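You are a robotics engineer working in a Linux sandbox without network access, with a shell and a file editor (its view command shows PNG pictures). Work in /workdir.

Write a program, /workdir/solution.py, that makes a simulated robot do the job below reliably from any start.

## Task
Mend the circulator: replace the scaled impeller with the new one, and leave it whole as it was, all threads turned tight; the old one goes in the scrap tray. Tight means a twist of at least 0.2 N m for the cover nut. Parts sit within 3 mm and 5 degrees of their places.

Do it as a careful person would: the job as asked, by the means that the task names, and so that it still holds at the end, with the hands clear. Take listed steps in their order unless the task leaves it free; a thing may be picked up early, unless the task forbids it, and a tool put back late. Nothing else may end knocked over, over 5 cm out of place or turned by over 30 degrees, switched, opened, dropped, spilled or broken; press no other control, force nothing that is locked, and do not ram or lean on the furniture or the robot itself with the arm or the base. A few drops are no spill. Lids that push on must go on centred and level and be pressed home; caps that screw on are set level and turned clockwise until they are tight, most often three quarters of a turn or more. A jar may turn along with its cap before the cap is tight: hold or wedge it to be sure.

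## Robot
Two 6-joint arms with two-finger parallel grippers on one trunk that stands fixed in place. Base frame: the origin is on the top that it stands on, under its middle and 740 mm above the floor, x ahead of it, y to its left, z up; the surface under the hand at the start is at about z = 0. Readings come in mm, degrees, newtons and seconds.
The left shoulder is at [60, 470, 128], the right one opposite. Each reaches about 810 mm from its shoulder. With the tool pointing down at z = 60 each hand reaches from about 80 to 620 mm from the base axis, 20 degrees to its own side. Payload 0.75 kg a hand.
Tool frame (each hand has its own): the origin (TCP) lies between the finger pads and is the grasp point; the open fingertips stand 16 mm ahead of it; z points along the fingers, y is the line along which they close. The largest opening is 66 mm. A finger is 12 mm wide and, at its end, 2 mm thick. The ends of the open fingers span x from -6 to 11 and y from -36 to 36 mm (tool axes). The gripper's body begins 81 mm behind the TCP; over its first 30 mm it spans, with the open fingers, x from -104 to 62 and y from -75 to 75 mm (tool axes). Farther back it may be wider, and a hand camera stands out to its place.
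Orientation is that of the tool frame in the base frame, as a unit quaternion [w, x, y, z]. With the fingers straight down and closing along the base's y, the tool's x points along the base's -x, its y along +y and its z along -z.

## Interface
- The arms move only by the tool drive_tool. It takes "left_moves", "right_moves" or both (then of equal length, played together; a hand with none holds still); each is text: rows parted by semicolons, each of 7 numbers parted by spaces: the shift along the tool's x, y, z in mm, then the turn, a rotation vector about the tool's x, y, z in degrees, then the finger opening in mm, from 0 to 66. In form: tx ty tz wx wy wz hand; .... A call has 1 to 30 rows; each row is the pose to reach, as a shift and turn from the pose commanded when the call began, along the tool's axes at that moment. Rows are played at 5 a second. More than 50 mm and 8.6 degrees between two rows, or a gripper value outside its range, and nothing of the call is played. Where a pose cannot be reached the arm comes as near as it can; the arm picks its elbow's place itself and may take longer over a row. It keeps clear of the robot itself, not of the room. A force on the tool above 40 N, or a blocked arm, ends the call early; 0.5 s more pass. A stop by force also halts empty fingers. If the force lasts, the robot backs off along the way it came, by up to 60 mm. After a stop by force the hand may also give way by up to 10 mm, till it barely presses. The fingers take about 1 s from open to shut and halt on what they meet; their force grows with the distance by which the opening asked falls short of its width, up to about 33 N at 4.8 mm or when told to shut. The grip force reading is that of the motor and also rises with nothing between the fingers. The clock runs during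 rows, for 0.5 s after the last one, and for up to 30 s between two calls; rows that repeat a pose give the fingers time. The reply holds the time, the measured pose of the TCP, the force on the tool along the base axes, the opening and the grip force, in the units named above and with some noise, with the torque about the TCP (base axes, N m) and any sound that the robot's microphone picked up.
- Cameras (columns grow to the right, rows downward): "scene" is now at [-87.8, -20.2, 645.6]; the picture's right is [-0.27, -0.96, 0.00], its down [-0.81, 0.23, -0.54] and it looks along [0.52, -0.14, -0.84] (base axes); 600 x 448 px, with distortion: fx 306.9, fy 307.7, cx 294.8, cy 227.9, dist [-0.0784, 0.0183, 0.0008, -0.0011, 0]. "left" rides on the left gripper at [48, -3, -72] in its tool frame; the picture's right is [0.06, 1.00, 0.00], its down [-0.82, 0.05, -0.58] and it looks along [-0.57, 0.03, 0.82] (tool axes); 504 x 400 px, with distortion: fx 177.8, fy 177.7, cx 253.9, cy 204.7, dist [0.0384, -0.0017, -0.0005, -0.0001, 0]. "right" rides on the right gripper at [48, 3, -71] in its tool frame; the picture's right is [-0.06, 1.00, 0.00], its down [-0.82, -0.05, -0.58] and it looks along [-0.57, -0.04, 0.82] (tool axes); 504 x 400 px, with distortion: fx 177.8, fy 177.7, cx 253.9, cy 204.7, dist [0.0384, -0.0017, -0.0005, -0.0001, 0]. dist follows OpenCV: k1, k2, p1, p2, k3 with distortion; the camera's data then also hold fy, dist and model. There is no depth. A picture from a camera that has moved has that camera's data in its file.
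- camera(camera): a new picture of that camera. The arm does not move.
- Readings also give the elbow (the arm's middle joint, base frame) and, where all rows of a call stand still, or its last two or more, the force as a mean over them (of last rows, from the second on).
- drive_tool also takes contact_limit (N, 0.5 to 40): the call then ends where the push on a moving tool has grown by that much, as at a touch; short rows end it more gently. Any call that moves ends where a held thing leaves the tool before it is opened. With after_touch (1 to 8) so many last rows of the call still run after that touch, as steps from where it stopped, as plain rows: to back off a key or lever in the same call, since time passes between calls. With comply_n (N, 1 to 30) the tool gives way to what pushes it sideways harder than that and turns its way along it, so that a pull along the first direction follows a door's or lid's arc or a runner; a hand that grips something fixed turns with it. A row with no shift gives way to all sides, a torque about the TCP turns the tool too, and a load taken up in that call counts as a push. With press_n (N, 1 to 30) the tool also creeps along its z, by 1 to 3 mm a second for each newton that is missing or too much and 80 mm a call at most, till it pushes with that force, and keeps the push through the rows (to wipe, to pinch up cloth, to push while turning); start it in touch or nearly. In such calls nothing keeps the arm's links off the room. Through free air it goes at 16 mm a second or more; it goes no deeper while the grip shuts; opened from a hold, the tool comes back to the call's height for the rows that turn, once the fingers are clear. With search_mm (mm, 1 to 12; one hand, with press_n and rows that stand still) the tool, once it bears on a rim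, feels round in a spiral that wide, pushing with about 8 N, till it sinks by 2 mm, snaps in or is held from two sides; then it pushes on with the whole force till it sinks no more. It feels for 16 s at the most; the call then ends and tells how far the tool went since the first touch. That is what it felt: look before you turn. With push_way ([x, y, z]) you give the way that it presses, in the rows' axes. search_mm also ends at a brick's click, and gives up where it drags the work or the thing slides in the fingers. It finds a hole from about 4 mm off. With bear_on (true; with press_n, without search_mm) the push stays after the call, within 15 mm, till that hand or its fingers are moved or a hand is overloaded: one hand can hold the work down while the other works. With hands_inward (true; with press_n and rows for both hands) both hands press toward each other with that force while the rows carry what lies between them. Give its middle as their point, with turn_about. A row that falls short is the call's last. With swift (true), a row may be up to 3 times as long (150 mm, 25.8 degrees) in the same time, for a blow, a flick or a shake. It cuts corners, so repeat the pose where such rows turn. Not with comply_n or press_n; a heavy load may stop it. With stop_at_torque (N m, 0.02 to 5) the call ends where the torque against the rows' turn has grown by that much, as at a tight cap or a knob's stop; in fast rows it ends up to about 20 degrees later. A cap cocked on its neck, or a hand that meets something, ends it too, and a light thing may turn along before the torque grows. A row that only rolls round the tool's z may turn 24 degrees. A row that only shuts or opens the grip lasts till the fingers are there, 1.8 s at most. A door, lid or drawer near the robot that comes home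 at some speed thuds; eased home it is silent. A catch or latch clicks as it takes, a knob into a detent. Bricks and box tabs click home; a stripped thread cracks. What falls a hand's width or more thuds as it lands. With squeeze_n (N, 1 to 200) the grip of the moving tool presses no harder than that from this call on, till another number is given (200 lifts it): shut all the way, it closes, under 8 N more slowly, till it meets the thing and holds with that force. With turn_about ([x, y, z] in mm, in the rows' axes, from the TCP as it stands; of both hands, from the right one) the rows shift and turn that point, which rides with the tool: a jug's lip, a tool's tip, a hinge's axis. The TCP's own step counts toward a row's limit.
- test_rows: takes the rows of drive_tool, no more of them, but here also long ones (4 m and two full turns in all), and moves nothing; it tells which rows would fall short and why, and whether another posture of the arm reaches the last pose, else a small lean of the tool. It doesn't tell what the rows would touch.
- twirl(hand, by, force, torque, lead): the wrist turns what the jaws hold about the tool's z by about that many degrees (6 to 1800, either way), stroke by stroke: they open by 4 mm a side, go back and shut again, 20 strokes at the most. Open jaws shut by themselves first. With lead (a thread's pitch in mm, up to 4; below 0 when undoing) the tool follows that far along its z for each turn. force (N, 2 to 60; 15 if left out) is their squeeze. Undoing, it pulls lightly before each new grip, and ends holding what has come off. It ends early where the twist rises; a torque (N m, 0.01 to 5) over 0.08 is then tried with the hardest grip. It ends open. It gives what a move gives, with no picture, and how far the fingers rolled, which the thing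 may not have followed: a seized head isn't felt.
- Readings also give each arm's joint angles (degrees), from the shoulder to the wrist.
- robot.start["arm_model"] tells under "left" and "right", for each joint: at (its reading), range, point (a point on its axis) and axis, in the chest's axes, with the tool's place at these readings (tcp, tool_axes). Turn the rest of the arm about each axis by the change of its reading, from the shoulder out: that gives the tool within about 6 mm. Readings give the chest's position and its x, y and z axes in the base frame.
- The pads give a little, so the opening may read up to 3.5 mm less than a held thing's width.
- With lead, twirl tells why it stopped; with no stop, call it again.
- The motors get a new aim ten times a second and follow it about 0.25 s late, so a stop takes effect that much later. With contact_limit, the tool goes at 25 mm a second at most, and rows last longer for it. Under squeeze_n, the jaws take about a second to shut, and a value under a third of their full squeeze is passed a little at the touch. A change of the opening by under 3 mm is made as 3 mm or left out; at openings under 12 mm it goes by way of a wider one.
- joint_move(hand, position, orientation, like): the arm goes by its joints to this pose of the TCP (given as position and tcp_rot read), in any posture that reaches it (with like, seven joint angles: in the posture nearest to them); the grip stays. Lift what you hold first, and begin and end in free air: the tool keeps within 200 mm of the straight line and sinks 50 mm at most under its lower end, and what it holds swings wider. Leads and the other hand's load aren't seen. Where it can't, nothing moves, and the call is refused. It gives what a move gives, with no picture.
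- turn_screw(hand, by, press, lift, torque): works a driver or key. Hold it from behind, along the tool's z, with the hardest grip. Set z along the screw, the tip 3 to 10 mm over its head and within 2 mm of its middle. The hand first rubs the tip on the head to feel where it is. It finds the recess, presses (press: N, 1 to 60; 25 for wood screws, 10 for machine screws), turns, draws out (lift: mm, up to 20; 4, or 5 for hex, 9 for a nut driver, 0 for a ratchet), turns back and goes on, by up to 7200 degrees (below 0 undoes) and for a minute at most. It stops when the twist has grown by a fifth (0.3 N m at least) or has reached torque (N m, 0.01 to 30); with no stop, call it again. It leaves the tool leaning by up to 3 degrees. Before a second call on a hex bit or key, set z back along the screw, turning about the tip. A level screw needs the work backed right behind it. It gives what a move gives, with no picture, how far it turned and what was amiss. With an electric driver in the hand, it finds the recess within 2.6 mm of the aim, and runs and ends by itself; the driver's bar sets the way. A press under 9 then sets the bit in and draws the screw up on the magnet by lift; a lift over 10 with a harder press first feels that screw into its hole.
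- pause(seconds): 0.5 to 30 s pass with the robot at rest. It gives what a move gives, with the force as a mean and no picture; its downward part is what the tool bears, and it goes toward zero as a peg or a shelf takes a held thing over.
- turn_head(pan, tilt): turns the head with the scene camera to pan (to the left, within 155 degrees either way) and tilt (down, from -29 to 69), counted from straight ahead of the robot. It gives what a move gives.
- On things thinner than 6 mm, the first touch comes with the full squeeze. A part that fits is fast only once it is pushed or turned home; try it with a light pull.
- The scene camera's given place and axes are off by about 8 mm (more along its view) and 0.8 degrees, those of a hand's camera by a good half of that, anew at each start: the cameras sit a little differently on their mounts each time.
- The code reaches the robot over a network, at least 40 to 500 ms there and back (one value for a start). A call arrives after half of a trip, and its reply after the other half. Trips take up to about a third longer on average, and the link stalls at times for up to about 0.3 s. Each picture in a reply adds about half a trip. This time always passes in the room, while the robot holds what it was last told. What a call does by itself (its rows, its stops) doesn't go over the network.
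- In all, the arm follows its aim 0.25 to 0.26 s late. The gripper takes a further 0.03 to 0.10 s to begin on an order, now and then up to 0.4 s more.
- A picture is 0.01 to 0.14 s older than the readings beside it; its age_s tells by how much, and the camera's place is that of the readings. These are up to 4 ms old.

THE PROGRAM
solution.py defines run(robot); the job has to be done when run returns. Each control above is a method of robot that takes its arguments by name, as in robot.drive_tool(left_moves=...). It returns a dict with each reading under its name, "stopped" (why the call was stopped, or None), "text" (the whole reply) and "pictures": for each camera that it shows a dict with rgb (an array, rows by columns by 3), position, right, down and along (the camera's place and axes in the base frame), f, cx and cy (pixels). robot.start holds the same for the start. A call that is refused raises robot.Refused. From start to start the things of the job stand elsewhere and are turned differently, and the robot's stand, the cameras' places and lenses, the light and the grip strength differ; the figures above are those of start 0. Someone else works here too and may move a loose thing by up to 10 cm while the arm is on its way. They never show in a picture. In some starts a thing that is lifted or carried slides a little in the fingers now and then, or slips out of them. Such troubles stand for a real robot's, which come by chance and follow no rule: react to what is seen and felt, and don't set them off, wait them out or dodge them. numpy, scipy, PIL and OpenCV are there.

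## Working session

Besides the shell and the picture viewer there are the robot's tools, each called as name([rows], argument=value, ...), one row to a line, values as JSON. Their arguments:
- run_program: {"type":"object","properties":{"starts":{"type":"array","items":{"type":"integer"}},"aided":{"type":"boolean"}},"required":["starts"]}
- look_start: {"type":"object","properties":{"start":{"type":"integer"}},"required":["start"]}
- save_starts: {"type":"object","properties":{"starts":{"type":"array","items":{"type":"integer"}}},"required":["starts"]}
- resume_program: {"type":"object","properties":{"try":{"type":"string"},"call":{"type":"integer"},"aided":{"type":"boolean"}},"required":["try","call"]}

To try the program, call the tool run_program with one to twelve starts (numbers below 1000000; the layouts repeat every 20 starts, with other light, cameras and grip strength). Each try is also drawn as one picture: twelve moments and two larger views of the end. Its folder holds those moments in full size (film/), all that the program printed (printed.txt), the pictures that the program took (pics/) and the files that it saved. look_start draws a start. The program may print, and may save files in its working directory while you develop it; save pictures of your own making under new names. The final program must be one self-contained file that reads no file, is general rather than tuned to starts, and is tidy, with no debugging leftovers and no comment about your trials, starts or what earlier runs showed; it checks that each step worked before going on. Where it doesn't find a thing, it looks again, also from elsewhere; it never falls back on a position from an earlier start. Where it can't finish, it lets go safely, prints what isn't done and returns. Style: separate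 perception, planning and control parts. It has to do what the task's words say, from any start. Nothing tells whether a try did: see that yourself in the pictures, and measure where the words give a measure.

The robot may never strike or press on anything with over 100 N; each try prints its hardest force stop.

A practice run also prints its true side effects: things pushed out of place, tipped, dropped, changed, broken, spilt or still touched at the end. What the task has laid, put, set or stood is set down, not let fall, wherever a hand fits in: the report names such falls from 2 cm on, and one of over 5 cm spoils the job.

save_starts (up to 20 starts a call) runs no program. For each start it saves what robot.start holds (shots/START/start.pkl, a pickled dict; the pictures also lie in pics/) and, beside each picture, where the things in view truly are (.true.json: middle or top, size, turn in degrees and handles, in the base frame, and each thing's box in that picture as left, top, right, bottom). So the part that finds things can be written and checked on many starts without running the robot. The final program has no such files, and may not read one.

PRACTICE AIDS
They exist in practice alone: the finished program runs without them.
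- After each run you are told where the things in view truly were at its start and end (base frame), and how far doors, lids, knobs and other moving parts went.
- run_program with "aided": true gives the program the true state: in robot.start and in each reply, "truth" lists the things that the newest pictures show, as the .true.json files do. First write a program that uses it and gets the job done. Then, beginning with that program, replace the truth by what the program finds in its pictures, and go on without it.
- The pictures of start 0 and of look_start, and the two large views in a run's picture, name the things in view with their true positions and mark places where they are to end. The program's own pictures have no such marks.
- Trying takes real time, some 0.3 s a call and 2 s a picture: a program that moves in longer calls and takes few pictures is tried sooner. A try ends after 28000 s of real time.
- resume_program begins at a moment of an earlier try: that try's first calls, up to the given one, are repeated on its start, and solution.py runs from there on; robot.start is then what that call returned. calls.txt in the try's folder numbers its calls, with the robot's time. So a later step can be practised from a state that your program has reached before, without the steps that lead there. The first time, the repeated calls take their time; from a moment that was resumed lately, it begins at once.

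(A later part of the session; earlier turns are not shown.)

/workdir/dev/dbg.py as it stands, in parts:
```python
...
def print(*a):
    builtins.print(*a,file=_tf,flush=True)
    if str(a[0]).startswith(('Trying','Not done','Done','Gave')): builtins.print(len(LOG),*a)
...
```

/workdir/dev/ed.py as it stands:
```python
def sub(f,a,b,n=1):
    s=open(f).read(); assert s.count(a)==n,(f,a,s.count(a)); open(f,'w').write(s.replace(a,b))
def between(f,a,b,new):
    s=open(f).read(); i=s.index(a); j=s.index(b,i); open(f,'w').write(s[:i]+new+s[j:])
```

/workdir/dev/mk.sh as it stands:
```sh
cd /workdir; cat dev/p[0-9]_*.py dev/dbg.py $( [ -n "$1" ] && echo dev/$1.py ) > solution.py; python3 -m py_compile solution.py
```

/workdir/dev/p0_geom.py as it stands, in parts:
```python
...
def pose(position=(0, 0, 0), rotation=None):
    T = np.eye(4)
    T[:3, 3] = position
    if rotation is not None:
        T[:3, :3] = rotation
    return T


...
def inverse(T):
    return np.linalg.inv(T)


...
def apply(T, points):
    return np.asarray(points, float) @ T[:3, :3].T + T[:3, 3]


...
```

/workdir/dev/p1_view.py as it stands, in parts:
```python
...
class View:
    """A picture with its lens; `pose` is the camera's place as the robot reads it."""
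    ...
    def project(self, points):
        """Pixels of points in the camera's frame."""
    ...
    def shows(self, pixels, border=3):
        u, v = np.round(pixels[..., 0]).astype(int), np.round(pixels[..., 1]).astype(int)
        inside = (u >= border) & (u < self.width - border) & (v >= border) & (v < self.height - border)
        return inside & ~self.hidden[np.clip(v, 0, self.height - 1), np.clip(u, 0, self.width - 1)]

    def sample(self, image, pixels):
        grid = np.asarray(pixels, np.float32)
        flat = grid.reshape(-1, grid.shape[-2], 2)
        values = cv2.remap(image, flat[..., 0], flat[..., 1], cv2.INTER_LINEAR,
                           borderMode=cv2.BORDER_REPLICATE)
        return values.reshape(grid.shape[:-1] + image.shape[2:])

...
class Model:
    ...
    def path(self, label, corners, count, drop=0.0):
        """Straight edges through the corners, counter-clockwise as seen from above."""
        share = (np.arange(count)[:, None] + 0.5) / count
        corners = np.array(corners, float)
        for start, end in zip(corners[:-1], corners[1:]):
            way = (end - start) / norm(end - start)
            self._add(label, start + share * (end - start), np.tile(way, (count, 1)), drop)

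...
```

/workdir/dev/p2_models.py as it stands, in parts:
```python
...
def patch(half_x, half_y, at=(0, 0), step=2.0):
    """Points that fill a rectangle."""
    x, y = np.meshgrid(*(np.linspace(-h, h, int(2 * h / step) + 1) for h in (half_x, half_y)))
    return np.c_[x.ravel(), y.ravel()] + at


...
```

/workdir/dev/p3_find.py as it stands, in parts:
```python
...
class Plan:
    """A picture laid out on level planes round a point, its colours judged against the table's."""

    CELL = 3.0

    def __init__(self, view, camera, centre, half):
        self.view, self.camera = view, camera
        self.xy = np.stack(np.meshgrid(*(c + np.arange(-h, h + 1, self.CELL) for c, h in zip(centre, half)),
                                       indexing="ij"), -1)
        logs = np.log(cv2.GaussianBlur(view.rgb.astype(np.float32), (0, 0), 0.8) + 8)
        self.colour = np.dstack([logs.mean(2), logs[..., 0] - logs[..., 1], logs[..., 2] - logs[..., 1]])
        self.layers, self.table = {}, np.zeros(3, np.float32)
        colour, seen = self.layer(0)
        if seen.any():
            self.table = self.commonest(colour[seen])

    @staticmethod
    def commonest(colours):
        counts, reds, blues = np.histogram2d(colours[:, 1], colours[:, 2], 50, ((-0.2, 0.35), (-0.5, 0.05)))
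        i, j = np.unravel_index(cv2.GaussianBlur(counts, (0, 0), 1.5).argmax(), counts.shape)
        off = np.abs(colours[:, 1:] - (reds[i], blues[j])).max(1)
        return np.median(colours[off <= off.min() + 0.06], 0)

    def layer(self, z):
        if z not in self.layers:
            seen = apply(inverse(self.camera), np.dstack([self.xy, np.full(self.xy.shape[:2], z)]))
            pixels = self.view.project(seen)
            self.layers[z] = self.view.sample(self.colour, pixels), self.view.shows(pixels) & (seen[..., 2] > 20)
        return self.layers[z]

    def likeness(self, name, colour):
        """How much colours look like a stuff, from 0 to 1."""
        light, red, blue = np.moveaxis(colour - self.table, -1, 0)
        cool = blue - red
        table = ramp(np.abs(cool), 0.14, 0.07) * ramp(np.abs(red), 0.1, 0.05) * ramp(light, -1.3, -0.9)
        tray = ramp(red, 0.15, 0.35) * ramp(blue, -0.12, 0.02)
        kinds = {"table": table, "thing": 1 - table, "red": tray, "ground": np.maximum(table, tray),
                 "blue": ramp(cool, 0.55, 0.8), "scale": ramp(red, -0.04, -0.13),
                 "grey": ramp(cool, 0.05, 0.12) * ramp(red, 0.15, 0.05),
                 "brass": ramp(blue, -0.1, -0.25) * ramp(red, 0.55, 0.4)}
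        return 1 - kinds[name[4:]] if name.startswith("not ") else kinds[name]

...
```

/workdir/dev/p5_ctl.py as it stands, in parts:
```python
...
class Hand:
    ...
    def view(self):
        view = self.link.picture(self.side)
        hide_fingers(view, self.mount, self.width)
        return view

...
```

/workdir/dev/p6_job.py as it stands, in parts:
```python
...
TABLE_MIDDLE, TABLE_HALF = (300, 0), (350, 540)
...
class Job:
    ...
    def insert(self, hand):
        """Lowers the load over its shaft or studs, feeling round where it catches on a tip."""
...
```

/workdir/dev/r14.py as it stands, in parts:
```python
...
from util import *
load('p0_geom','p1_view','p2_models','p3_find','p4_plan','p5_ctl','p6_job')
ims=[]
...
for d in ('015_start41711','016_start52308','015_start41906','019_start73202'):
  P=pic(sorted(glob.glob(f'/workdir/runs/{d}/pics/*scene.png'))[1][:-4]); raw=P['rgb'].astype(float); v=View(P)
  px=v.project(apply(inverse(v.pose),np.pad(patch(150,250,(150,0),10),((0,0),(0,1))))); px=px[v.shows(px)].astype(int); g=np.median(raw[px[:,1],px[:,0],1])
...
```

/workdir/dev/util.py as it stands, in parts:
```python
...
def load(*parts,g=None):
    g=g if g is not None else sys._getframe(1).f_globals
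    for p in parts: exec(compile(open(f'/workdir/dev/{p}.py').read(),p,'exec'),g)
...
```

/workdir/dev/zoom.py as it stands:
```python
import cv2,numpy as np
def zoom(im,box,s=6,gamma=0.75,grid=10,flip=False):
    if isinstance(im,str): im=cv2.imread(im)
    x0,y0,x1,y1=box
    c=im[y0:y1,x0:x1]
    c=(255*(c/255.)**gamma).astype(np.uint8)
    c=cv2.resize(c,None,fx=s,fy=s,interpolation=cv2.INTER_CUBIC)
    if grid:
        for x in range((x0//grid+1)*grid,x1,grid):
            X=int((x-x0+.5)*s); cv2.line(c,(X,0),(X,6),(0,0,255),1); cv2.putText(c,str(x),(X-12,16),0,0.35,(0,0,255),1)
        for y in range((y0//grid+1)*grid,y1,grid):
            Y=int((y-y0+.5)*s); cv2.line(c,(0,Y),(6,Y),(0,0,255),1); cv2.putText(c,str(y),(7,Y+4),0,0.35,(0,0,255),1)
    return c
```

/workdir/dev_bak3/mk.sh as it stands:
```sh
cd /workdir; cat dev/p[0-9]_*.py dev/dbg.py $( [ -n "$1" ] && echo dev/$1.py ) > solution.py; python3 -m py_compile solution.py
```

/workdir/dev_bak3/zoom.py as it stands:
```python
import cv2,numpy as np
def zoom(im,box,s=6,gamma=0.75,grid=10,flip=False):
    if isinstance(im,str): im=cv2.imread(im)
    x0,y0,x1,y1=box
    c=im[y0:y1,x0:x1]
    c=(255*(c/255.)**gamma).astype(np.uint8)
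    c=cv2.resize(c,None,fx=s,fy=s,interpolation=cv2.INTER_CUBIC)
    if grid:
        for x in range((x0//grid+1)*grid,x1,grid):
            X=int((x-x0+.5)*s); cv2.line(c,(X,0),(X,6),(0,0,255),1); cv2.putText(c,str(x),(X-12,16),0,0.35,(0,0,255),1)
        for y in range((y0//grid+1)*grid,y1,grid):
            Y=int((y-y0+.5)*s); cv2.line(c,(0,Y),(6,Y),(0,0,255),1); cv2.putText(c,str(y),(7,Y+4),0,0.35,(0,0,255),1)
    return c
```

```bash
cd /workdir; time python3 dev/r14.py; cat dev/ed.py dev/util.py
```

```text
015_start41711 238.0 [ 5.39  0.1  -0.2 ] [316.  63.] 1 tray 0.94 new 0.66 [125. -67.]
015_start41711 245 [ 5.41  0.1  -0.2 ] [316.  63.] 1 tray 0.94 new 0.59 [125. -67.]
015_start41711 260 [ 5.43  0.1  -0.21] [316.  63.] 1 tray 0.94 new 0.38 [586.  65.]
015_start41711 280 [ 5.53  0.   -0.11] [316.  63.] 1 tray 0.95 new 0.69 [125. -67.]
016_start52308 203.0 [ 5.26  0.16 -0.23] [332.  54.] 0 tray 0.94 new 0.76 [166.   4.]
016_start52308 245 [ 5.38  0.15 -0.24] [332.  54.] 0 tray 0.94 new 0.6 [167.   4.]
016_start52308 260 [ 5.49  0.01 -0.22] [332.  54.] 0 tray 0.91 new 0.75 [166.   4.]
016_start52308 280 [ 5.5   0.   -0.21] [332.  54.] 0 tray 0.93 new 0.74 [167.   4.]
015_start41906 188.0 [ 5.16  0.15 -0.25] [222.  -1.] 0 tray 0.93 new 0.77 [ 108. -137.]
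015_start41906 245 [ 5.35  0.15 -0.26] [222.  -1.] 0 tray 0.95 new 0.33 [406. -18.]
015_start41906 260 [ 5.37  0.15 -0.27] [222.  -1.] 0 tray 0.95 new 0.31 [406. -18.]
015_start41906 280 no pump
019_start73202 177.0 [ 5.14  0.1  -0.24] [119. -46.] 0 tray 0.96 new 0.66 [245. -44.]
019_start73202 245 [ 5.42  0.09 -0.25] [120. -46.] 0 tray 0.96 new 0.63 [245. -44.]
019_start73202 260 no pump
019_start73202 280 no pump
def sub(f,a,b,n=1):
    s=open(f).read(); assert s.count(a)==n,(f,a,s.count(a)); open(f,'w').write(s.replace(a,b))
def between(f,a,b,new):
    s=open(f).read(); i=s.index(a); j=s.index(b,i); open(f,'w').write(s[:i]+new+s[j:])
import sys,pickle,glob,json,time; sys.path.insert(0,'/workdir/dev')
import numpy as np,cv2
np.set_printoptions(precision=2, suppress=True, linewidth=200)
from zoom import zoom; from mont import mont
def load(*parts,g=None):
    g=g if g is not None else sys._getframe(1).f_globals
    for p in parts: exec(compile(open(f'/workdir/dev/{p}.py').read(),p,'exec'),g)
def overlay(view,items,G,s=4,pad=12,box=None,gamma=0.75):
    """items: (model,T,others)"""
    allp=[]
    for m,T,oth in items:
        P,Tn,lab=G['visible_edges'](view,m,T,oth)
        if len(P)==0: continue
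        px,n=G['edge_pixels'](view,T,P,Tn); off,w=G['edge_offsets'](view,px,n,1.5)
        allp.append((px,(w>0)&(np.abs(off)<0.9)))
    if box is None:
        A=np.vstack([a for a,b in allp]) if allp else np.array([[0,0],[view.width,view.height]])
        box=(max(0,int(A[:,0].min()-pad)),max(0,int(A[:,1].min()-pad)),min(view.width,int(A[:,0].max()+pad)),min(view.height,int(A[:,1].max()+pad)))
    if s<0: s=max(1,int(-s/max(box[2]-box[0],box[3]-box[1])))
    im=zoom(view.rgb[:,:,::-1],box,s=s,gamma=gamma,grid=0)
    for px,ok in allp:
        for p,o in zip(px,ok):
            cv2.circle(im,(int((p[0]-box[0]+.5)*s*16-8),int((p[1]-box[1]+.5)*s*16-8)),18,(0,255,0) if o else (0,0,255),-1,cv2.LINE_AA,4)
    return im
def logpics(run):
    L=pickle.load(open(glob.glob(f'/workdir/runs/{run}_*/log.pkl')[0],'rb')); out=[]; last=None
    for i,(n,k,r) in enumerate(L):
        if 'left_position' in r: last=r
        for c,p in (r.get('pictures') or {}).items(): out.append((i,c,p,last,r.get('truth')))
    return out

def snaps(run):
    d=glob.glob(f'/workdir/runs/{run}')[0]
    L=pickle.load(open(d+'/log.pkl','rb')); X=pickle.load(open(d+'/extra.pkl','rb')); out=[]
    for tag,i,side,true,mount,width,*more in X:
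        r=L[i][2]; c=list(r['pictures'])[0]
        out.append(dict(tag=tag,i=i,side=side,true=true,mount=mount,width=width,pic=r['pictures'][c],truth=r.get("truth"),**(more[0] if more else {})))
    return out
real	0m54.465s
user	0m56.140s
sys	0m0.584s
```

View /workdir/tmp/m.png

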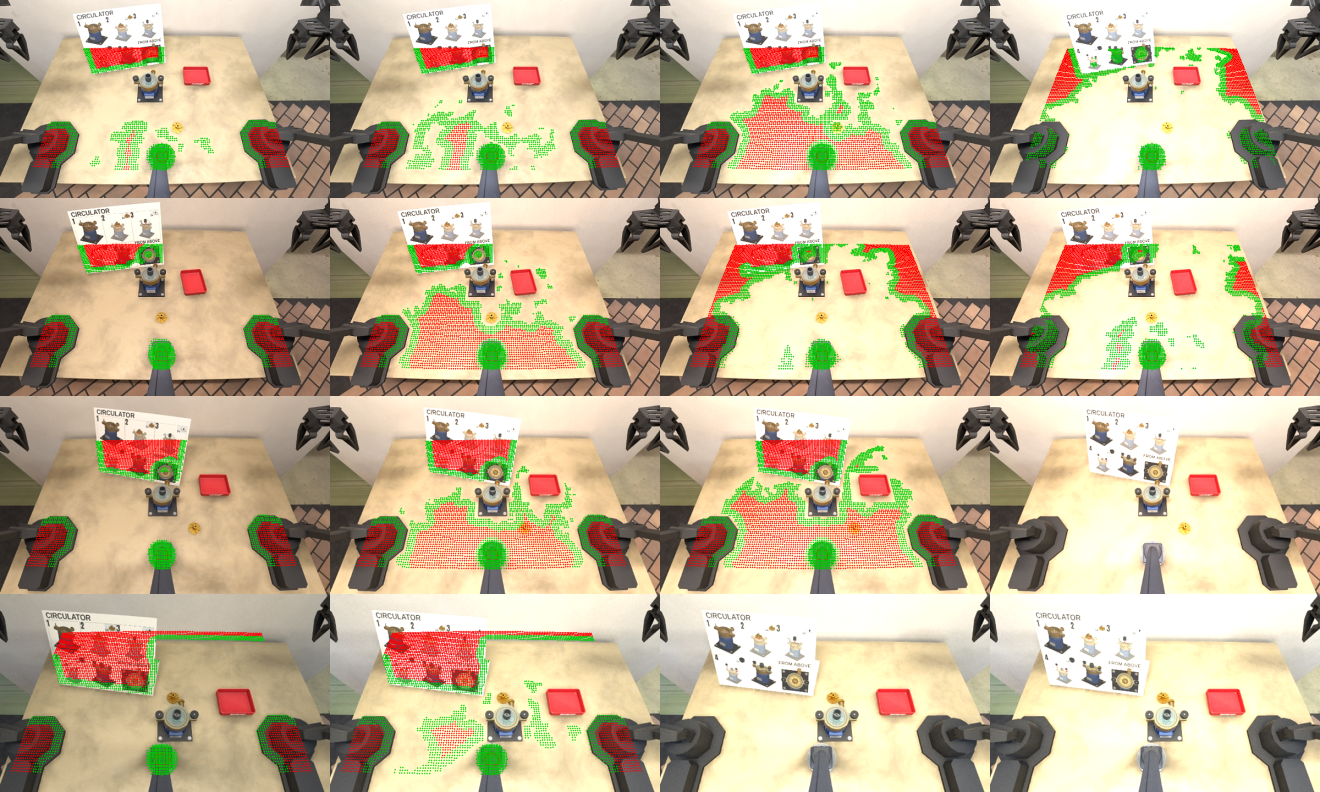

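```bash
cd /workdir; cp -r dev dev_bak5; python3 - <<'P'
import sys; sys.path.insert(0,'dev')
from ed import *
f='dev/p3_find.py'
between(f,"        logs = np.log(cv2.GaussianBlur(view.rgb","    @staticmethod\n    def commonest",'''        rgb = cv2.GaussianBlur(view.rgb.astype(np.float32), (0, 0), 0.8)
        logs = np.log(rgb + 8)
        self.colour = np.dstack([logs.mean(2), logs[..., 0] - logs[..., 1], logs[..., 2] - logs[..., 1]])
        self.layers, self.table = {}, np.zeros(3, np.float32)
        pixels, seen = self.pixels(0)
        seen &= view.sample(rgb, pixels)[..., 0] < self.CLIPPED
        if seen.any():
            self.table = self.commonest(view.sample(self.colour, pixels)[seen])
            self.undo_glare(rgb)

''')
sub(f,"    CELL = 3.0\n","    CELL, CLIPPED = 3.0, 247\n")
between(f,"    def layer(self, z):","    def likeness",'''    def undo_glare(self, rgb):
        """Gives the table its own hue back where it is so bright that its red is cut off."""
        red, green, blue = np.moveaxis(rgb, -1, 0)
        table_green = np.minimum((blue + 8) * np.exp(-self.table[2]) - 8, 255)
        self.colour[(red >= self.CLIPPED) & (blue < 237) & (np.abs(green - table_green) < 18), 1:] = self.table[1:]

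    def pixels(self, z):
        """Where each cell shows in the picture if it lies at height z, and which cells are seen."""
        seen = apply(inverse(self.camera), np.dstack([self.xy, np.full(self.xy.shape[:2], z)]))
        pixels = self.view.project(seen)
        return pixels, self.view.shows(pixels) & (seen[..., 2] > 20)

    def layer(self, z):
        if z not in self.layers:
            pixels, seen = self.pixels(z)
            self.layers[z] = self.view.sample(self.colour, pixels), seen
        return self.layers[z]

''')
P
time python3 dev/r14.py
```

```text
015_start41711 238.0 [ 5.33  0.11 -0.21] [316.  63.] 1 tray 0.94 new 0.7 [125. -67.]
015_start41711 245 [ 5.33  0.11 -0.21] [316.  63.] 1 tray 0.94 new 0.71 [125. -67.]
015_start41711 260 [ 5.34  0.11 -0.22] [316.  63.] 1 tray 0.95 new 0.71 [125. -67.]
015_start41711 280 no pump
016_start52308 203.0 [ 5.25  0.16 -0.23] [332.  54.] 0 tray 0.94 new 0.76 [166.   4.]
016_start52308 245 [ 5.29  0.16 -0.25] [332.  54.] 0 tray 0.95 new 0.76 [166.   4.]
016_start52308 260 no pump
016_start52308 280 [ 4.65  0.07 -0.03] [332.  54.] 0 tray 0.17 new 0.63 [166.   4.]
015_start41906 188.0 [ 5.16  0.15 -0.25] [222.  -1.] 0 tray 0.93 new 0.77 [ 108. -137.]
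015_start41906 245 [ 5.29  0.16 -0.27] [222.  -1.] 0 tray 0.97 new 0.77 [ 108. -137.]
015_start41906 260 [ 5.28  0.16 -0.28] [222.  -1.] 0 tray 0.96 new 0.77 [ 108. -137.]
015_start41906 280 no pump
019_start73202 177.0 [ 5.14  0.1  -0.24] [119. -46.] 0 tray 0.96 new 0.66 [245. -44.]
019_start73202 245 [ 5.33  0.1  -0.25] [120. -46.] 0 tray 0.98 new 0.66 [245. -44.]
019_start73202 260 [ 5.34  0.1  -0.24] [120. -46.] 0 tray 0.97 new 0.66 [245. -44.]
019_start73202 280 no pump
real	0m54.079s
user	0m55.382s
sys	0m0.590s
```

View /workdir/tmp/m.png

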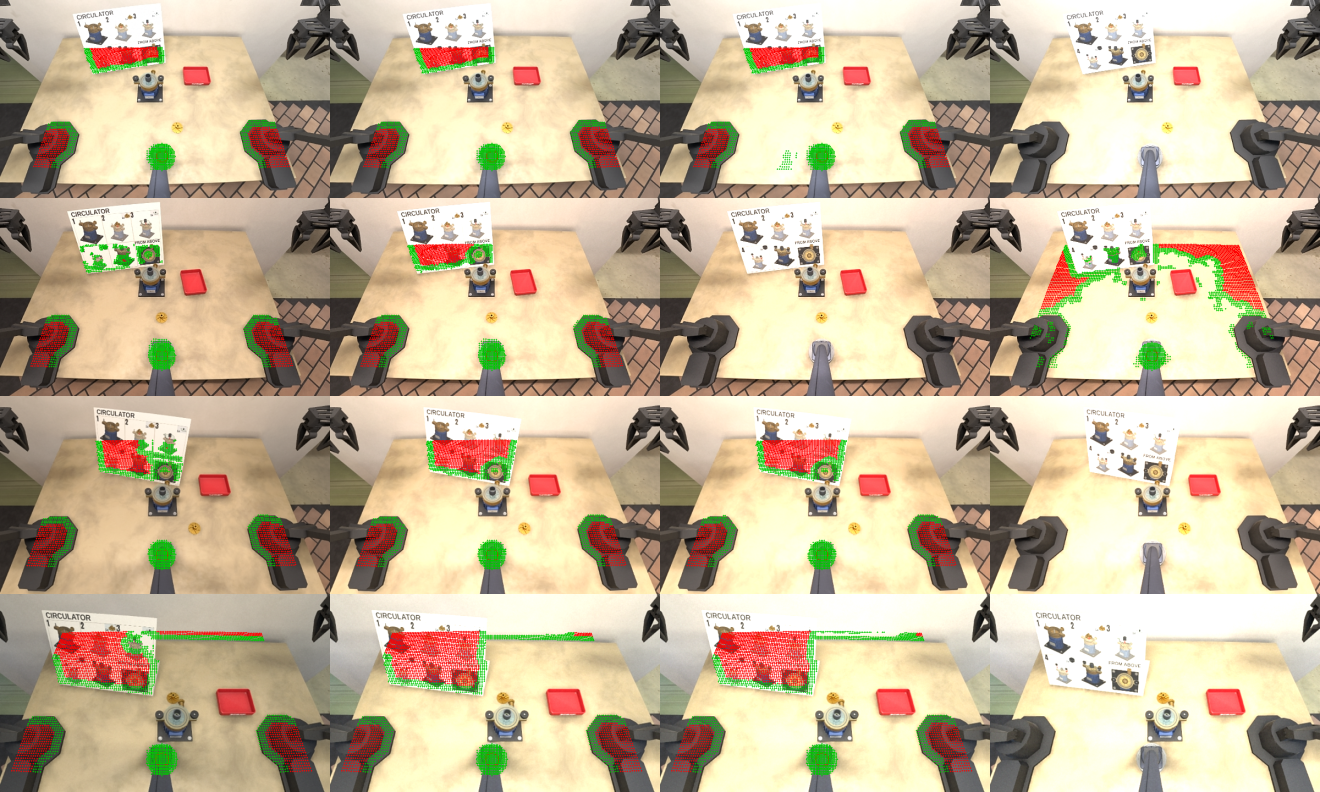

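```bash
cd /workdir; cat > dev/r15.py <<'P'
import sys; sys.path.insert(0,'/workdir/dev')
from util import *
load('p0_geom','p1_view','p2_models','p3_find','p4_plan','p5_ctl','p6_job')
def pic(path):
    j=json.load(open(path+'.json')); j['rgb']=cv2.imread(path+'.png')[:,:,::-1]; return j
for d in sorted(glob.glob('/workdir/runs/01[569]_*')):
    P=pic(sorted(glob.glob(d+'/pics/*scene.png'))[1][:-4]); v=View(P); plan=Plan(v,v.pose,TABLE_MIDDLE,TABLE_HALF)
    rgb=cv2.GaussianBlur(v.rgb.astype(np.float32),(0,0),0.8)
    px=v.project(apply(inverse(v.pose),np.pad(patch(100,250,(50,0),5),((0,0),(0,1))))); px=px[v.shows(px)].astype(int); t=rgb[px[:,1],px[:,0]]
    t=t[np.abs(np.log((t[:,2]+8)/(t[:,1]+8))-plan.table[2])<0.09]; top=t[t[:,2]>np.percentile(t[:,2],97)].mean(0)
    px,seen=plan.pixels(0); c=v.sample(rgb,px)[seen&(plan.xy[...,0]>330)]
    w=c[(np.log((c[:,2]+8)/(c[:,1]+8))-plan.table[2]>0.09)&(c[:,1]>np.percentile(c[:,1],80))]
    tb=np.exp(plan.table[0]+(2*plan.table[2]-plan.table[1])/3)
    wl=np.median(w,0)
    print(d[-10:],plan.table,'tableblue',round(tb-8),'top',top.round(),round(np.log((top[2]+8)/tb),2),'white',wl.round(),round(np.log((wl[2]+8)/tb),2), round(np.log((wl[2]+8)/(wl[1]+8))-plan.table[2],2))
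P
python3 dev/r15.py
```

```text
start41000 [ 4.55  0.07 -0.19] tableblue 74 top [116. 108.  87.] 0.15 white [118. 119. 115.] 0.41 0.16
start41107 [ 4.98  0.08 -0.22] tableblue 114 top [183. 168. 136.] 0.16 white [208. 207. 197.] 0.51 0.17
start41213 [ 4.8   0.12 -0.21] tableblue 94 top [155. 138. 110.] 0.15 white [181. 174. 166.] 0.54 0.17
start41304 [ 4.9   0.14 -0.25] tableblue 101 top [178. 154. 121.] 0.17 white [180. 169. 156.] 0.41 0.17
start41415 [ 4.92  0.06 -0.18] tableblue 111 top [174. 164. 139.] 0.21 white [180. 183. 180.] 0.46 0.16
start41502 [ 4.5   0.14 -0.28] tableblue 63 top [119. 103.  77.] 0.18 white [132. 124. 112.] 0.52 0.18
start41609 [ 4.98  0.16 -0.27] tableblue 107 top [202. 173. 135.] 0.22 white [196. 179. 162.] 0.39 0.17
start41711 [ 5.33  0.11 -0.21] tableblue 166 top [255. 255. 220.] 0.27 white [255. 254. 254.] 0.41 0.21
start41818 [ 4.89  0.08 -0.16] tableblue 109 top [170. 158. 137.] 0.22 white [177. 175. 177.] 0.46 0.17
start41906 [ 5.16  0.15 -0.25] tableblue 133 top [243. 212. 169.] 0.23 white [248. 232. 214.] 0.46 0.17
start52001 [ 4.99  0.14 -0.21] tableblue 113 top [194. 170. 139.] 0.19 white [196. 185. 176.] 0.42 0.17
start52103 [ 5.    0.11 -0.26] tableblue 112 top [201. 180. 142.] 0.22 white [213. 205. 188.] 0.49 0.18
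start52205 [ 4.85  0.11 -0.23] tableblue 98 top [167. 149. 121.] 0.2 white [176. 169. 159.] 0.46 0.17
start52308 [ 5.25  0.16 -0.23] tableblue 148 top [254. 224. 181.] 0.2 white [252. 242. 225.] 0.4 0.16
start52410 [ 4.94  0.08 -0.2 ] tableblue 111 top [171. 159. 132.] 0.16 white [187. 187. 182.] 0.46 0.17
start52512 [ 4.96  0.09 -0.22] tableblue 111 top [181. 166. 136.] 0.19 white [188. 185. 175.] 0.43 0.17
start52614 [ 4.92  0.07 -0.18] tableblue 111 top [168. 158. 133.] 0.17 white [183. 183. 181.] 0.46 0.17
start52716 [ 4.9   0.02 -0.16] tableblue 112 top [157. 154. 133.] 0.16 white [176. 184. 184.] 0.47 0.16
start52817 [ 5.01  0.09 -0.24] tableblue 116 top [191. 174. 137.] 0.16 white [191. 190. 182.] 0.43 0.2
start52919 [ 5.    0.07 -0.14] tableblue 124 top [179. 166. 146.] 0.15 white [193. 194. 199.] 0.45 0.17
start73019 [ 4.95  0.12 -0.19] tableblue 112 top [183. 164. 138.] 0.2 white [197. 190. 186.] 0.48 0.17
start73100 [ 4.82  0.17 -0.27] tableblue 90 top [175. 147. 111.] 0.19 white [174. 159. 143.] 0.43 0.17
start73202 [ 5.14  0.1  -0.24] tableblue 133 top [223. 201. 158.] 0.17 white [240. 232. 215.] 0.46 0.16
start73304 [ 5.05  0.09 -0.22] tableblue 123 top [203. 187. 152.] 0.2 white [201. 197. 186.] 0.39 0.16
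start73406 [ 4.88  0.1  -0.21] tableblue 103 top [169. 153. 125.] 0.18 white [183. 179. 171.] 0.48 0.16
start73508 [ 4.92  0.12 -0.27] tableblue 102 top [189. 167. 128.] 0.21 white [183. 175. 160.] 0.42 0.19
start73610 [ 4.87  0.1  -0.18] tableblue 104 top [167. 152. 126.] 0.19 white [176. 173. 169.] 0.46 0.16
start73712 [ 5.07  0.01 -0.11] tableblue 140 top [185. 185. 169.] 0.18 white [190. 202. 212.] 0.4 0.15
start73814 [ 5.03  0.09 -0.22] tableblue 120 top [195. 178. 144.] 0.17 white [207. 204. 192.] 0.44 0.16
start73916 [ 4.92  0.12 -0.22] tableblue 105 top [177. 156. 126.] 0.17 white [198. 187. 178.] 0.49 0.17
```

```bash
cd /workdir; python3 - <<'P'
import sys; sys.path.insert(0,'dev')
from ed import *
f='dev/p3_find.py'
between(f,"        pixels, seen = self.pixels(0)\n","    @staticmethod\n    def commonest",'''        pixels, seen = self.pixels(0)
        sound = seen & (view.sample(rgb, pixels)[..., 0] < self.CLIPPED)
        if seen.any():
            self.table = self.commonest(view.sample(self.colour, pixels)[sound if sound.sum() > 0.4 * seen.sum() else seen])
            self.undo_glare(rgb)

''')
between(f,"    def undo_glare","    def pixels",'''    def undo_glare(self, rgb):
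        """Gives the table its own hue back where it is so bright that its red is cut off."""
        (red, green, blue), (light, redness, blueness) = np.moveaxis(rgb + 8, -1, 0), self.table
        gain = blue / np.exp(light + (2 * blueness - redness) / 3)
        same_hue = np.abs(green - np.minimum(blue / np.exp(blueness), 263)) < 18
        self.colour[(red >= self.CLIPPED + 8) & (gain < 1.38) & same_hue, 1:] = redness, blueness

''')
P
time python3 dev/r14.py
```

```text
015_start41711 238.0 [ 5.33  0.11 -0.21] [316.  63.] 1 tray 0.94 new 0.7 [125. -67.]
015_start41711 245 [ 5.33  0.11 -0.21] [316.  63.] 1 tray 0.94 new 0.71 [125. -67.]
015_start41711 260 [ 5.43  0.1  -0.21] [316.  63.] 1 tray 0.96 new 0.71 [125. -67.]
015_start41711 280 [ 5.53  0.   -0.11] [316.  63.] 1 tray 0.72 new 0.7 [125. -67.]
016_start52308 203.0 [ 5.25  0.16 -0.23] [332.  54.] 0 tray 0.94 new 0.76 [166.   4.]
016_start52308 245 [ 5.38  0.15 -0.24] [332.  54.] 0 tray 0.95 new 0.76 [166.   4.]
016_start52308 260 [ 5.49  0.01 -0.22] [332.  54.] 0 tray 0.94 new 0.76 [166.   4.]
016_start52308 280 [ 5.5   0.   -0.21] [332.  54.] 0 tray 0.88 new 0.76 [166.   4.]
015_start41906 188.0 [ 5.16  0.15 -0.25] [222.  -1.] 0 tray 0.93 new 0.77 [ 108. -137.]
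015_start41906 245 [ 5.29  0.16 -0.27] [222.  -1.] 0 tray 0.97 new 0.77 [ 108. -137.]
015_start41906 260 [ 5.37  0.15 -0.27] [222.  -1.] 0 tray 0.97 new 0.77 [ 108. -137.]
015_start41906 280 no pump
019_start73202 177.0 [ 5.14  0.1  -0.24] [119. -46.] 0 tray 0.96 new 0.66 [245. -44.]
019_start73202 245 [ 5.33  0.1  -0.25] [120. -46.] 0 tray 0.98 new 0.66 [245. -44.]
019_start73202 260 no pump
019_start73202 280 no pump
real	0m58.928s
user	0m57.610s
sys	0m0.763s
```

View /workdir/tmp/m.png

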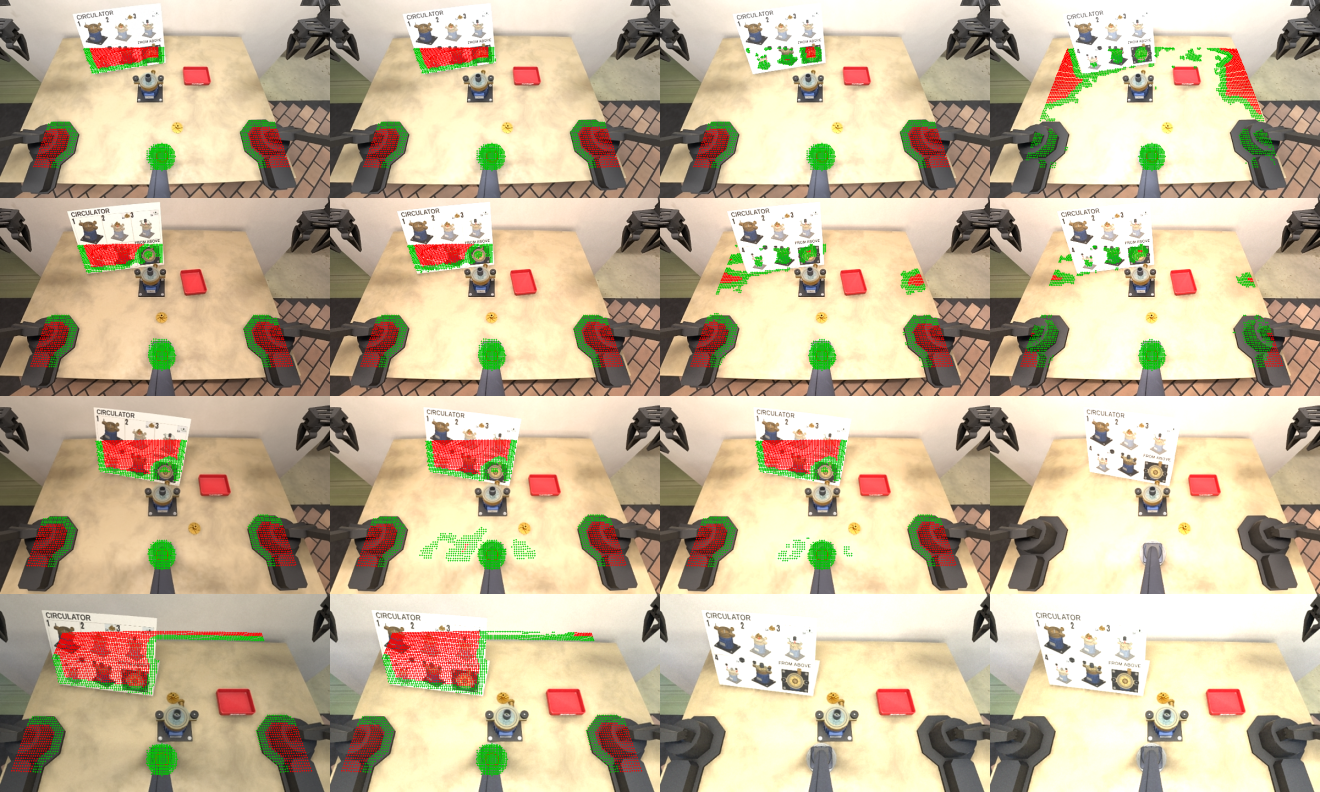

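```bash
cd /workdir; python3 - <<'P'
import sys; sys.path.insert(0,'dev')
from ed import *
f='dev/p3_find.py'
between(f,"        pixels, seen = self.pixels(0)\n","    @staticmethod\n    def commonest",'''        pixels, seen = self.pixels(0)
        sound = seen & (view.sample(rgb, pixels)[..., 0] < self.CLIPPED)
        voters = sound if sound.sum() > 0.4 * seen.sum() else seen
        if voters.any():
            self.table = self.commonest(view.sample(self.colour, pixels)[voters])
            self.undo_glare(rgb)

''')
between(f,"    def undo_glare","    def pixels",'''    def undo_glare(self, rgb):
        """Gives the table its own hue back where it is so bright that its red is cut off."""
        (red, green, blue), (light, redness, blueness) = np.moveaxis(rgb, -1, 0), self.table
        bluest = min(1.38 * np.exp(light + (2 * blueness - redness) / 3) - 8, 237)
        same_hue = np.abs(green - np.minimum((blue + 8) / np.exp(blueness) - 8, 255)) < 18
        self.colour[(red >= self.CLIPPED) & (blue < bluest) & same_hue, 1:] = redness, blueness

''')
P
time python3 dev/r14.py | grep -v ' 280 '; cp tmp/m.png tmp/m14.png; python3 dev/r12.py
```

```text
015_start41711 238.0 [ 5.33  0.11 -0.21] [316.  63.] 1 tray 0.94 new 0.7 [125. -67.]
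015_start41711 245 [ 5.33  0.11 -0.21] [316.  63.] 1 tray 0.94 new 0.71 [125. -67.]
015_start41711 260 [ 5.43  0.1  -0.21] [316.  63.] 1 tray 0.96 new 0.71 [125. -67.]
016_start52308 203.0 [ 5.25  0.16 -0.23] [332.  54.] 0 tray 0.94 new 0.76 [166.   4.]
016_start52308 245 [ 5.38  0.15 -0.24] [332.  54.] 0 tray 0.95 new 0.76 [166.   4.]
016_start52308 260 [ 5.49  0.01 -0.22] [332.  54.] 0 tray 0.94 new 0.76 [166.   4.]
015_start41906 188.0 [ 5.16  0.15 -0.25] [222.  -1.] 0 tray 0.93 new 0.77 [ 108. -137.]
015_start41906 245 [ 5.29  0.16 -0.27] [222.  -1.] 0 tray 0.97 new 0.77 [ 108. -137.]
015_start41906 260 [ 5.37  0.15 -0.27] [222.  -1.] 0 tray 0.97 new 0.77 [ 108. -137.]
019_start73202 177.0 [ 5.14  0.1  -0.24] [119. -46.] 0 tray 0.96 new 0.66 [245. -44.]
019_start73202 245 [ 5.33  0.1  -0.25] [120. -46.] 0 tray 0.98 new 0.66 [245. -44.]
019_start73202 260 no pump
real	0m58.278s
user	0m55.877s
sys	0m0.759s
```

View /workdir/tmp/m.png

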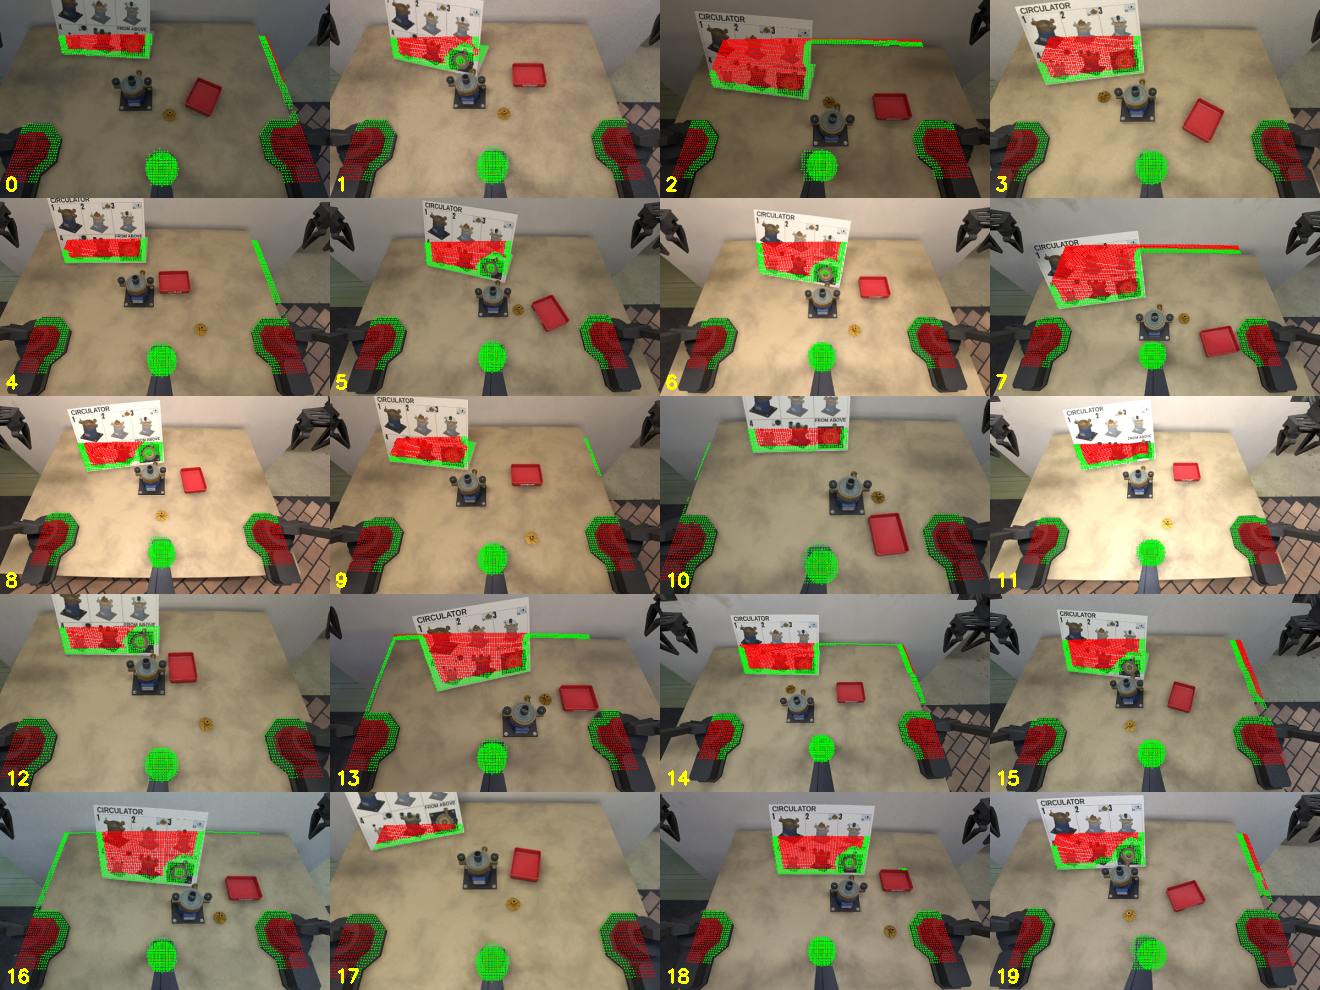

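```bash
cd /workdir; cat > dev/r16.py <<'P'
import sys; sys.path.insert(0,'/workdir/dev')
from util import *
load('p0_geom','p1_view','p2_models','p3_find','p4_plan','p5_ctl','p6_job')
def pic(path):
    j=json.load(open(path+'.json')); j['rgb']=cv2.imread(path+'.png')[:,:,::-1]; return j
R=[]
for d in sorted(glob.glob('/workdir/runs/01[569]_*')):
    best=None
    for f in sorted(glob.glob(d+'/pics/*t.png'))[4::3]:
        im=cv2.imread(f); c=(im[...,2]>247).mean()
        if best is None or c>best[0]: best=(c,f)
    R.append(best)
R.sort(reverse=True); ims=[]
for c,f in R[:6]:
    v=View(pic(f[:-4])); xy=v.pose[:2,3]; p=Plan(v,v.pose,xy,(210,210)); Plan.CLIPPED=999; q=Plan(v,v.pose,xy,(210,210)); Plan.CLIPPED=247
    print(round(c,2),f[-40:],p.table,q.table)
    L=lambda P:np.dstack([P.likeness('grey',P.colour),P.likeness('table',P.colour)*0.6,P.likeness('brass',P.colour)])*255
    ims.append(np.vstack([cv2.resize(a.astype(np.uint8),(220,175),interpolation=cv2.INTER_AREA) for a in (v.rgb[:,:,::-1],L(q),L(p))]))
cv2.imwrite('/workdir/tmp/m.png',np.hstack(ims))
P
python3 dev/r16.py; cat dev/tip.py; sh dev/mk.sh tip
```

```text
0.34 r/runs/019_start73202/pics/012_right.png [ 5.19  0.1  -0.23] [ 5.31  0.1  -0.23]
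0.16 ir/runs/015_start41906/pics/469_left.png [ 5.03  0.12 -0.23] [ 5.29  0.12 -0.22]
0.09 r/runs/016_start52716/pics/012_right.png [ 5.27 -0.   -0.13] [ 5.27 -0.   -0.13]
0.05 r/runs/016_start52308/pics/522_right.png [ 5.24  0.11 -0.21] [ 5.25  0.11 -0.21]
0.05 ir/runs/019_start73814/pics/418_left.png [ 5.1   0.09 -0.22] [ 5.1   0.09 -0.22]
0.04 ir/runs/015_start41711/pics/365_left.png [ 5.2   0.08 -0.19] [ 5.2   0.08 -0.19]


# practice harness: tips the old impeller over, and leaves impellers on the pump's rim
RNG=[None]; DONE=set()
def rng(j):
    if RNG[0] is None: RNG[0]=np.random.default_rng(int(j.link.robot.start['pictures']['scene']['rgb'][::7,::7].sum()))
    return RNG[0]
def tell(j,hand,name,tag):
    seen=truth(j.link.call('camera',camera='scene'),name)+truth(j.link.call('camera',camera=hand.side),name)
    builtins.print(len(LOG),tag,name,'->',[((np.array(x['centre'])-j.bench.pump[:3,3]).round(),x['tilt']) for x in seen[:1]])
def release(j,hand,tag,back=None):
    part=hand.load; hand.load=None; hand.grip(45); j.link.call('pause',seconds=2)
    if back is not None:
        hand.play(rows_through([hand.command,shifted(hand.read,UP*40)],20)); j.link.call('joint_move',hand=hand.side,**back); hand.command=hand.read
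    else: hand.slide(shifted(hand.true,UP*25),10,10)
    hand.grip(0); tell(j,hand,part.name,tag); hand.load=part
    raise Dropped('dropped by the harness')
def perch(j,hand):
    a=rng(j).uniform(0,360); r=rng(j).uniform(7,26); p=j.bench.pump[:3,3]
    hand.settle(pointing_down((*(p[:2]+rot([0,0,a])[:2,0]*r),165),hand.yaw),2,3)
    release(j,hand,'PERCH')
def tip(j,hand):
    fake=Part('x',COVER,'hand'); fake.place=hand.true
    best=None
    for _ in range(60):
        near=hand.reach.shoulder[:2]+rot([0,0,rng(j).uniform(-10,90)*-np.sign(hand.reach.shoulder[1])])[:2,0]*rng(j).uniform(300,520)
        xy=j.bench.free_spot(fake,[hand.reach],near); ob=j.bench.obstacles(); way=(hand.reach.shoulder[:2]-xy)/hand.reach.distance(xy)
        clear=min(np.linalg.norm(ob[ob[:,2]>50][:,:2]-(xy+way*s),axis=1).min() for s in (-100,0,80,160,240))
        sc=min(clear,110)+min(hand.reach.distance(xy),470)/2
        if best is None or sc>best[0]: best=sc,xy
    xy=best[1]
    t=j.bench.tray[:2,3]
    if hand.reach.has(t,200) and rng(j).random()<0.5: xy=t+(hand.reach.shoulder[:2]-t)/hand.reach.distance(t)*10
    yaw=hand.reach.heading(xy)
    j.travel(hand,xy,200,yaw); T=hand.true
    back=dict(position=hand.reading('position'),orientation=hand.reading('tcp_rot'),like=hand.reading('joint angles'))
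    lean=[T@pose(rotation=rot([0,-a,0])) for a in (30,60,90,102)]
    try: hand.go(lean); hand.go([shifted(lean[-1],-UP*40)])
    except Trouble as e: builtins.print('harness',e,hand.reach.distance(xy),hand.reading('joint angles'))
    release(j,hand,'TIP',back)
_lift=Job.lift_out
def _l(self,hand,part):
    _lift(self,hand,part)
    if part is self.bench.old:
        if 'perch' not in DONE:
            DONE.add('perch')
            if rng(self).random()<0.25: perch(self,hand)
        if 'tip' not in DONE: DONE.add('tip'); tip(self,hand)
Job.lift_out=_l
_ins=Job.insert
def _in(self,hand):
    if 'new' not in DONE:
        DONE.add('new'); self.travel(hand,self.bench.pump[:2,3],170); perch(self,hand)
    _ins(self,hand)
Job.insert=_in
_steps=Bench.steps
Bench.steps=lambda self:_steps(self)[:4]
```

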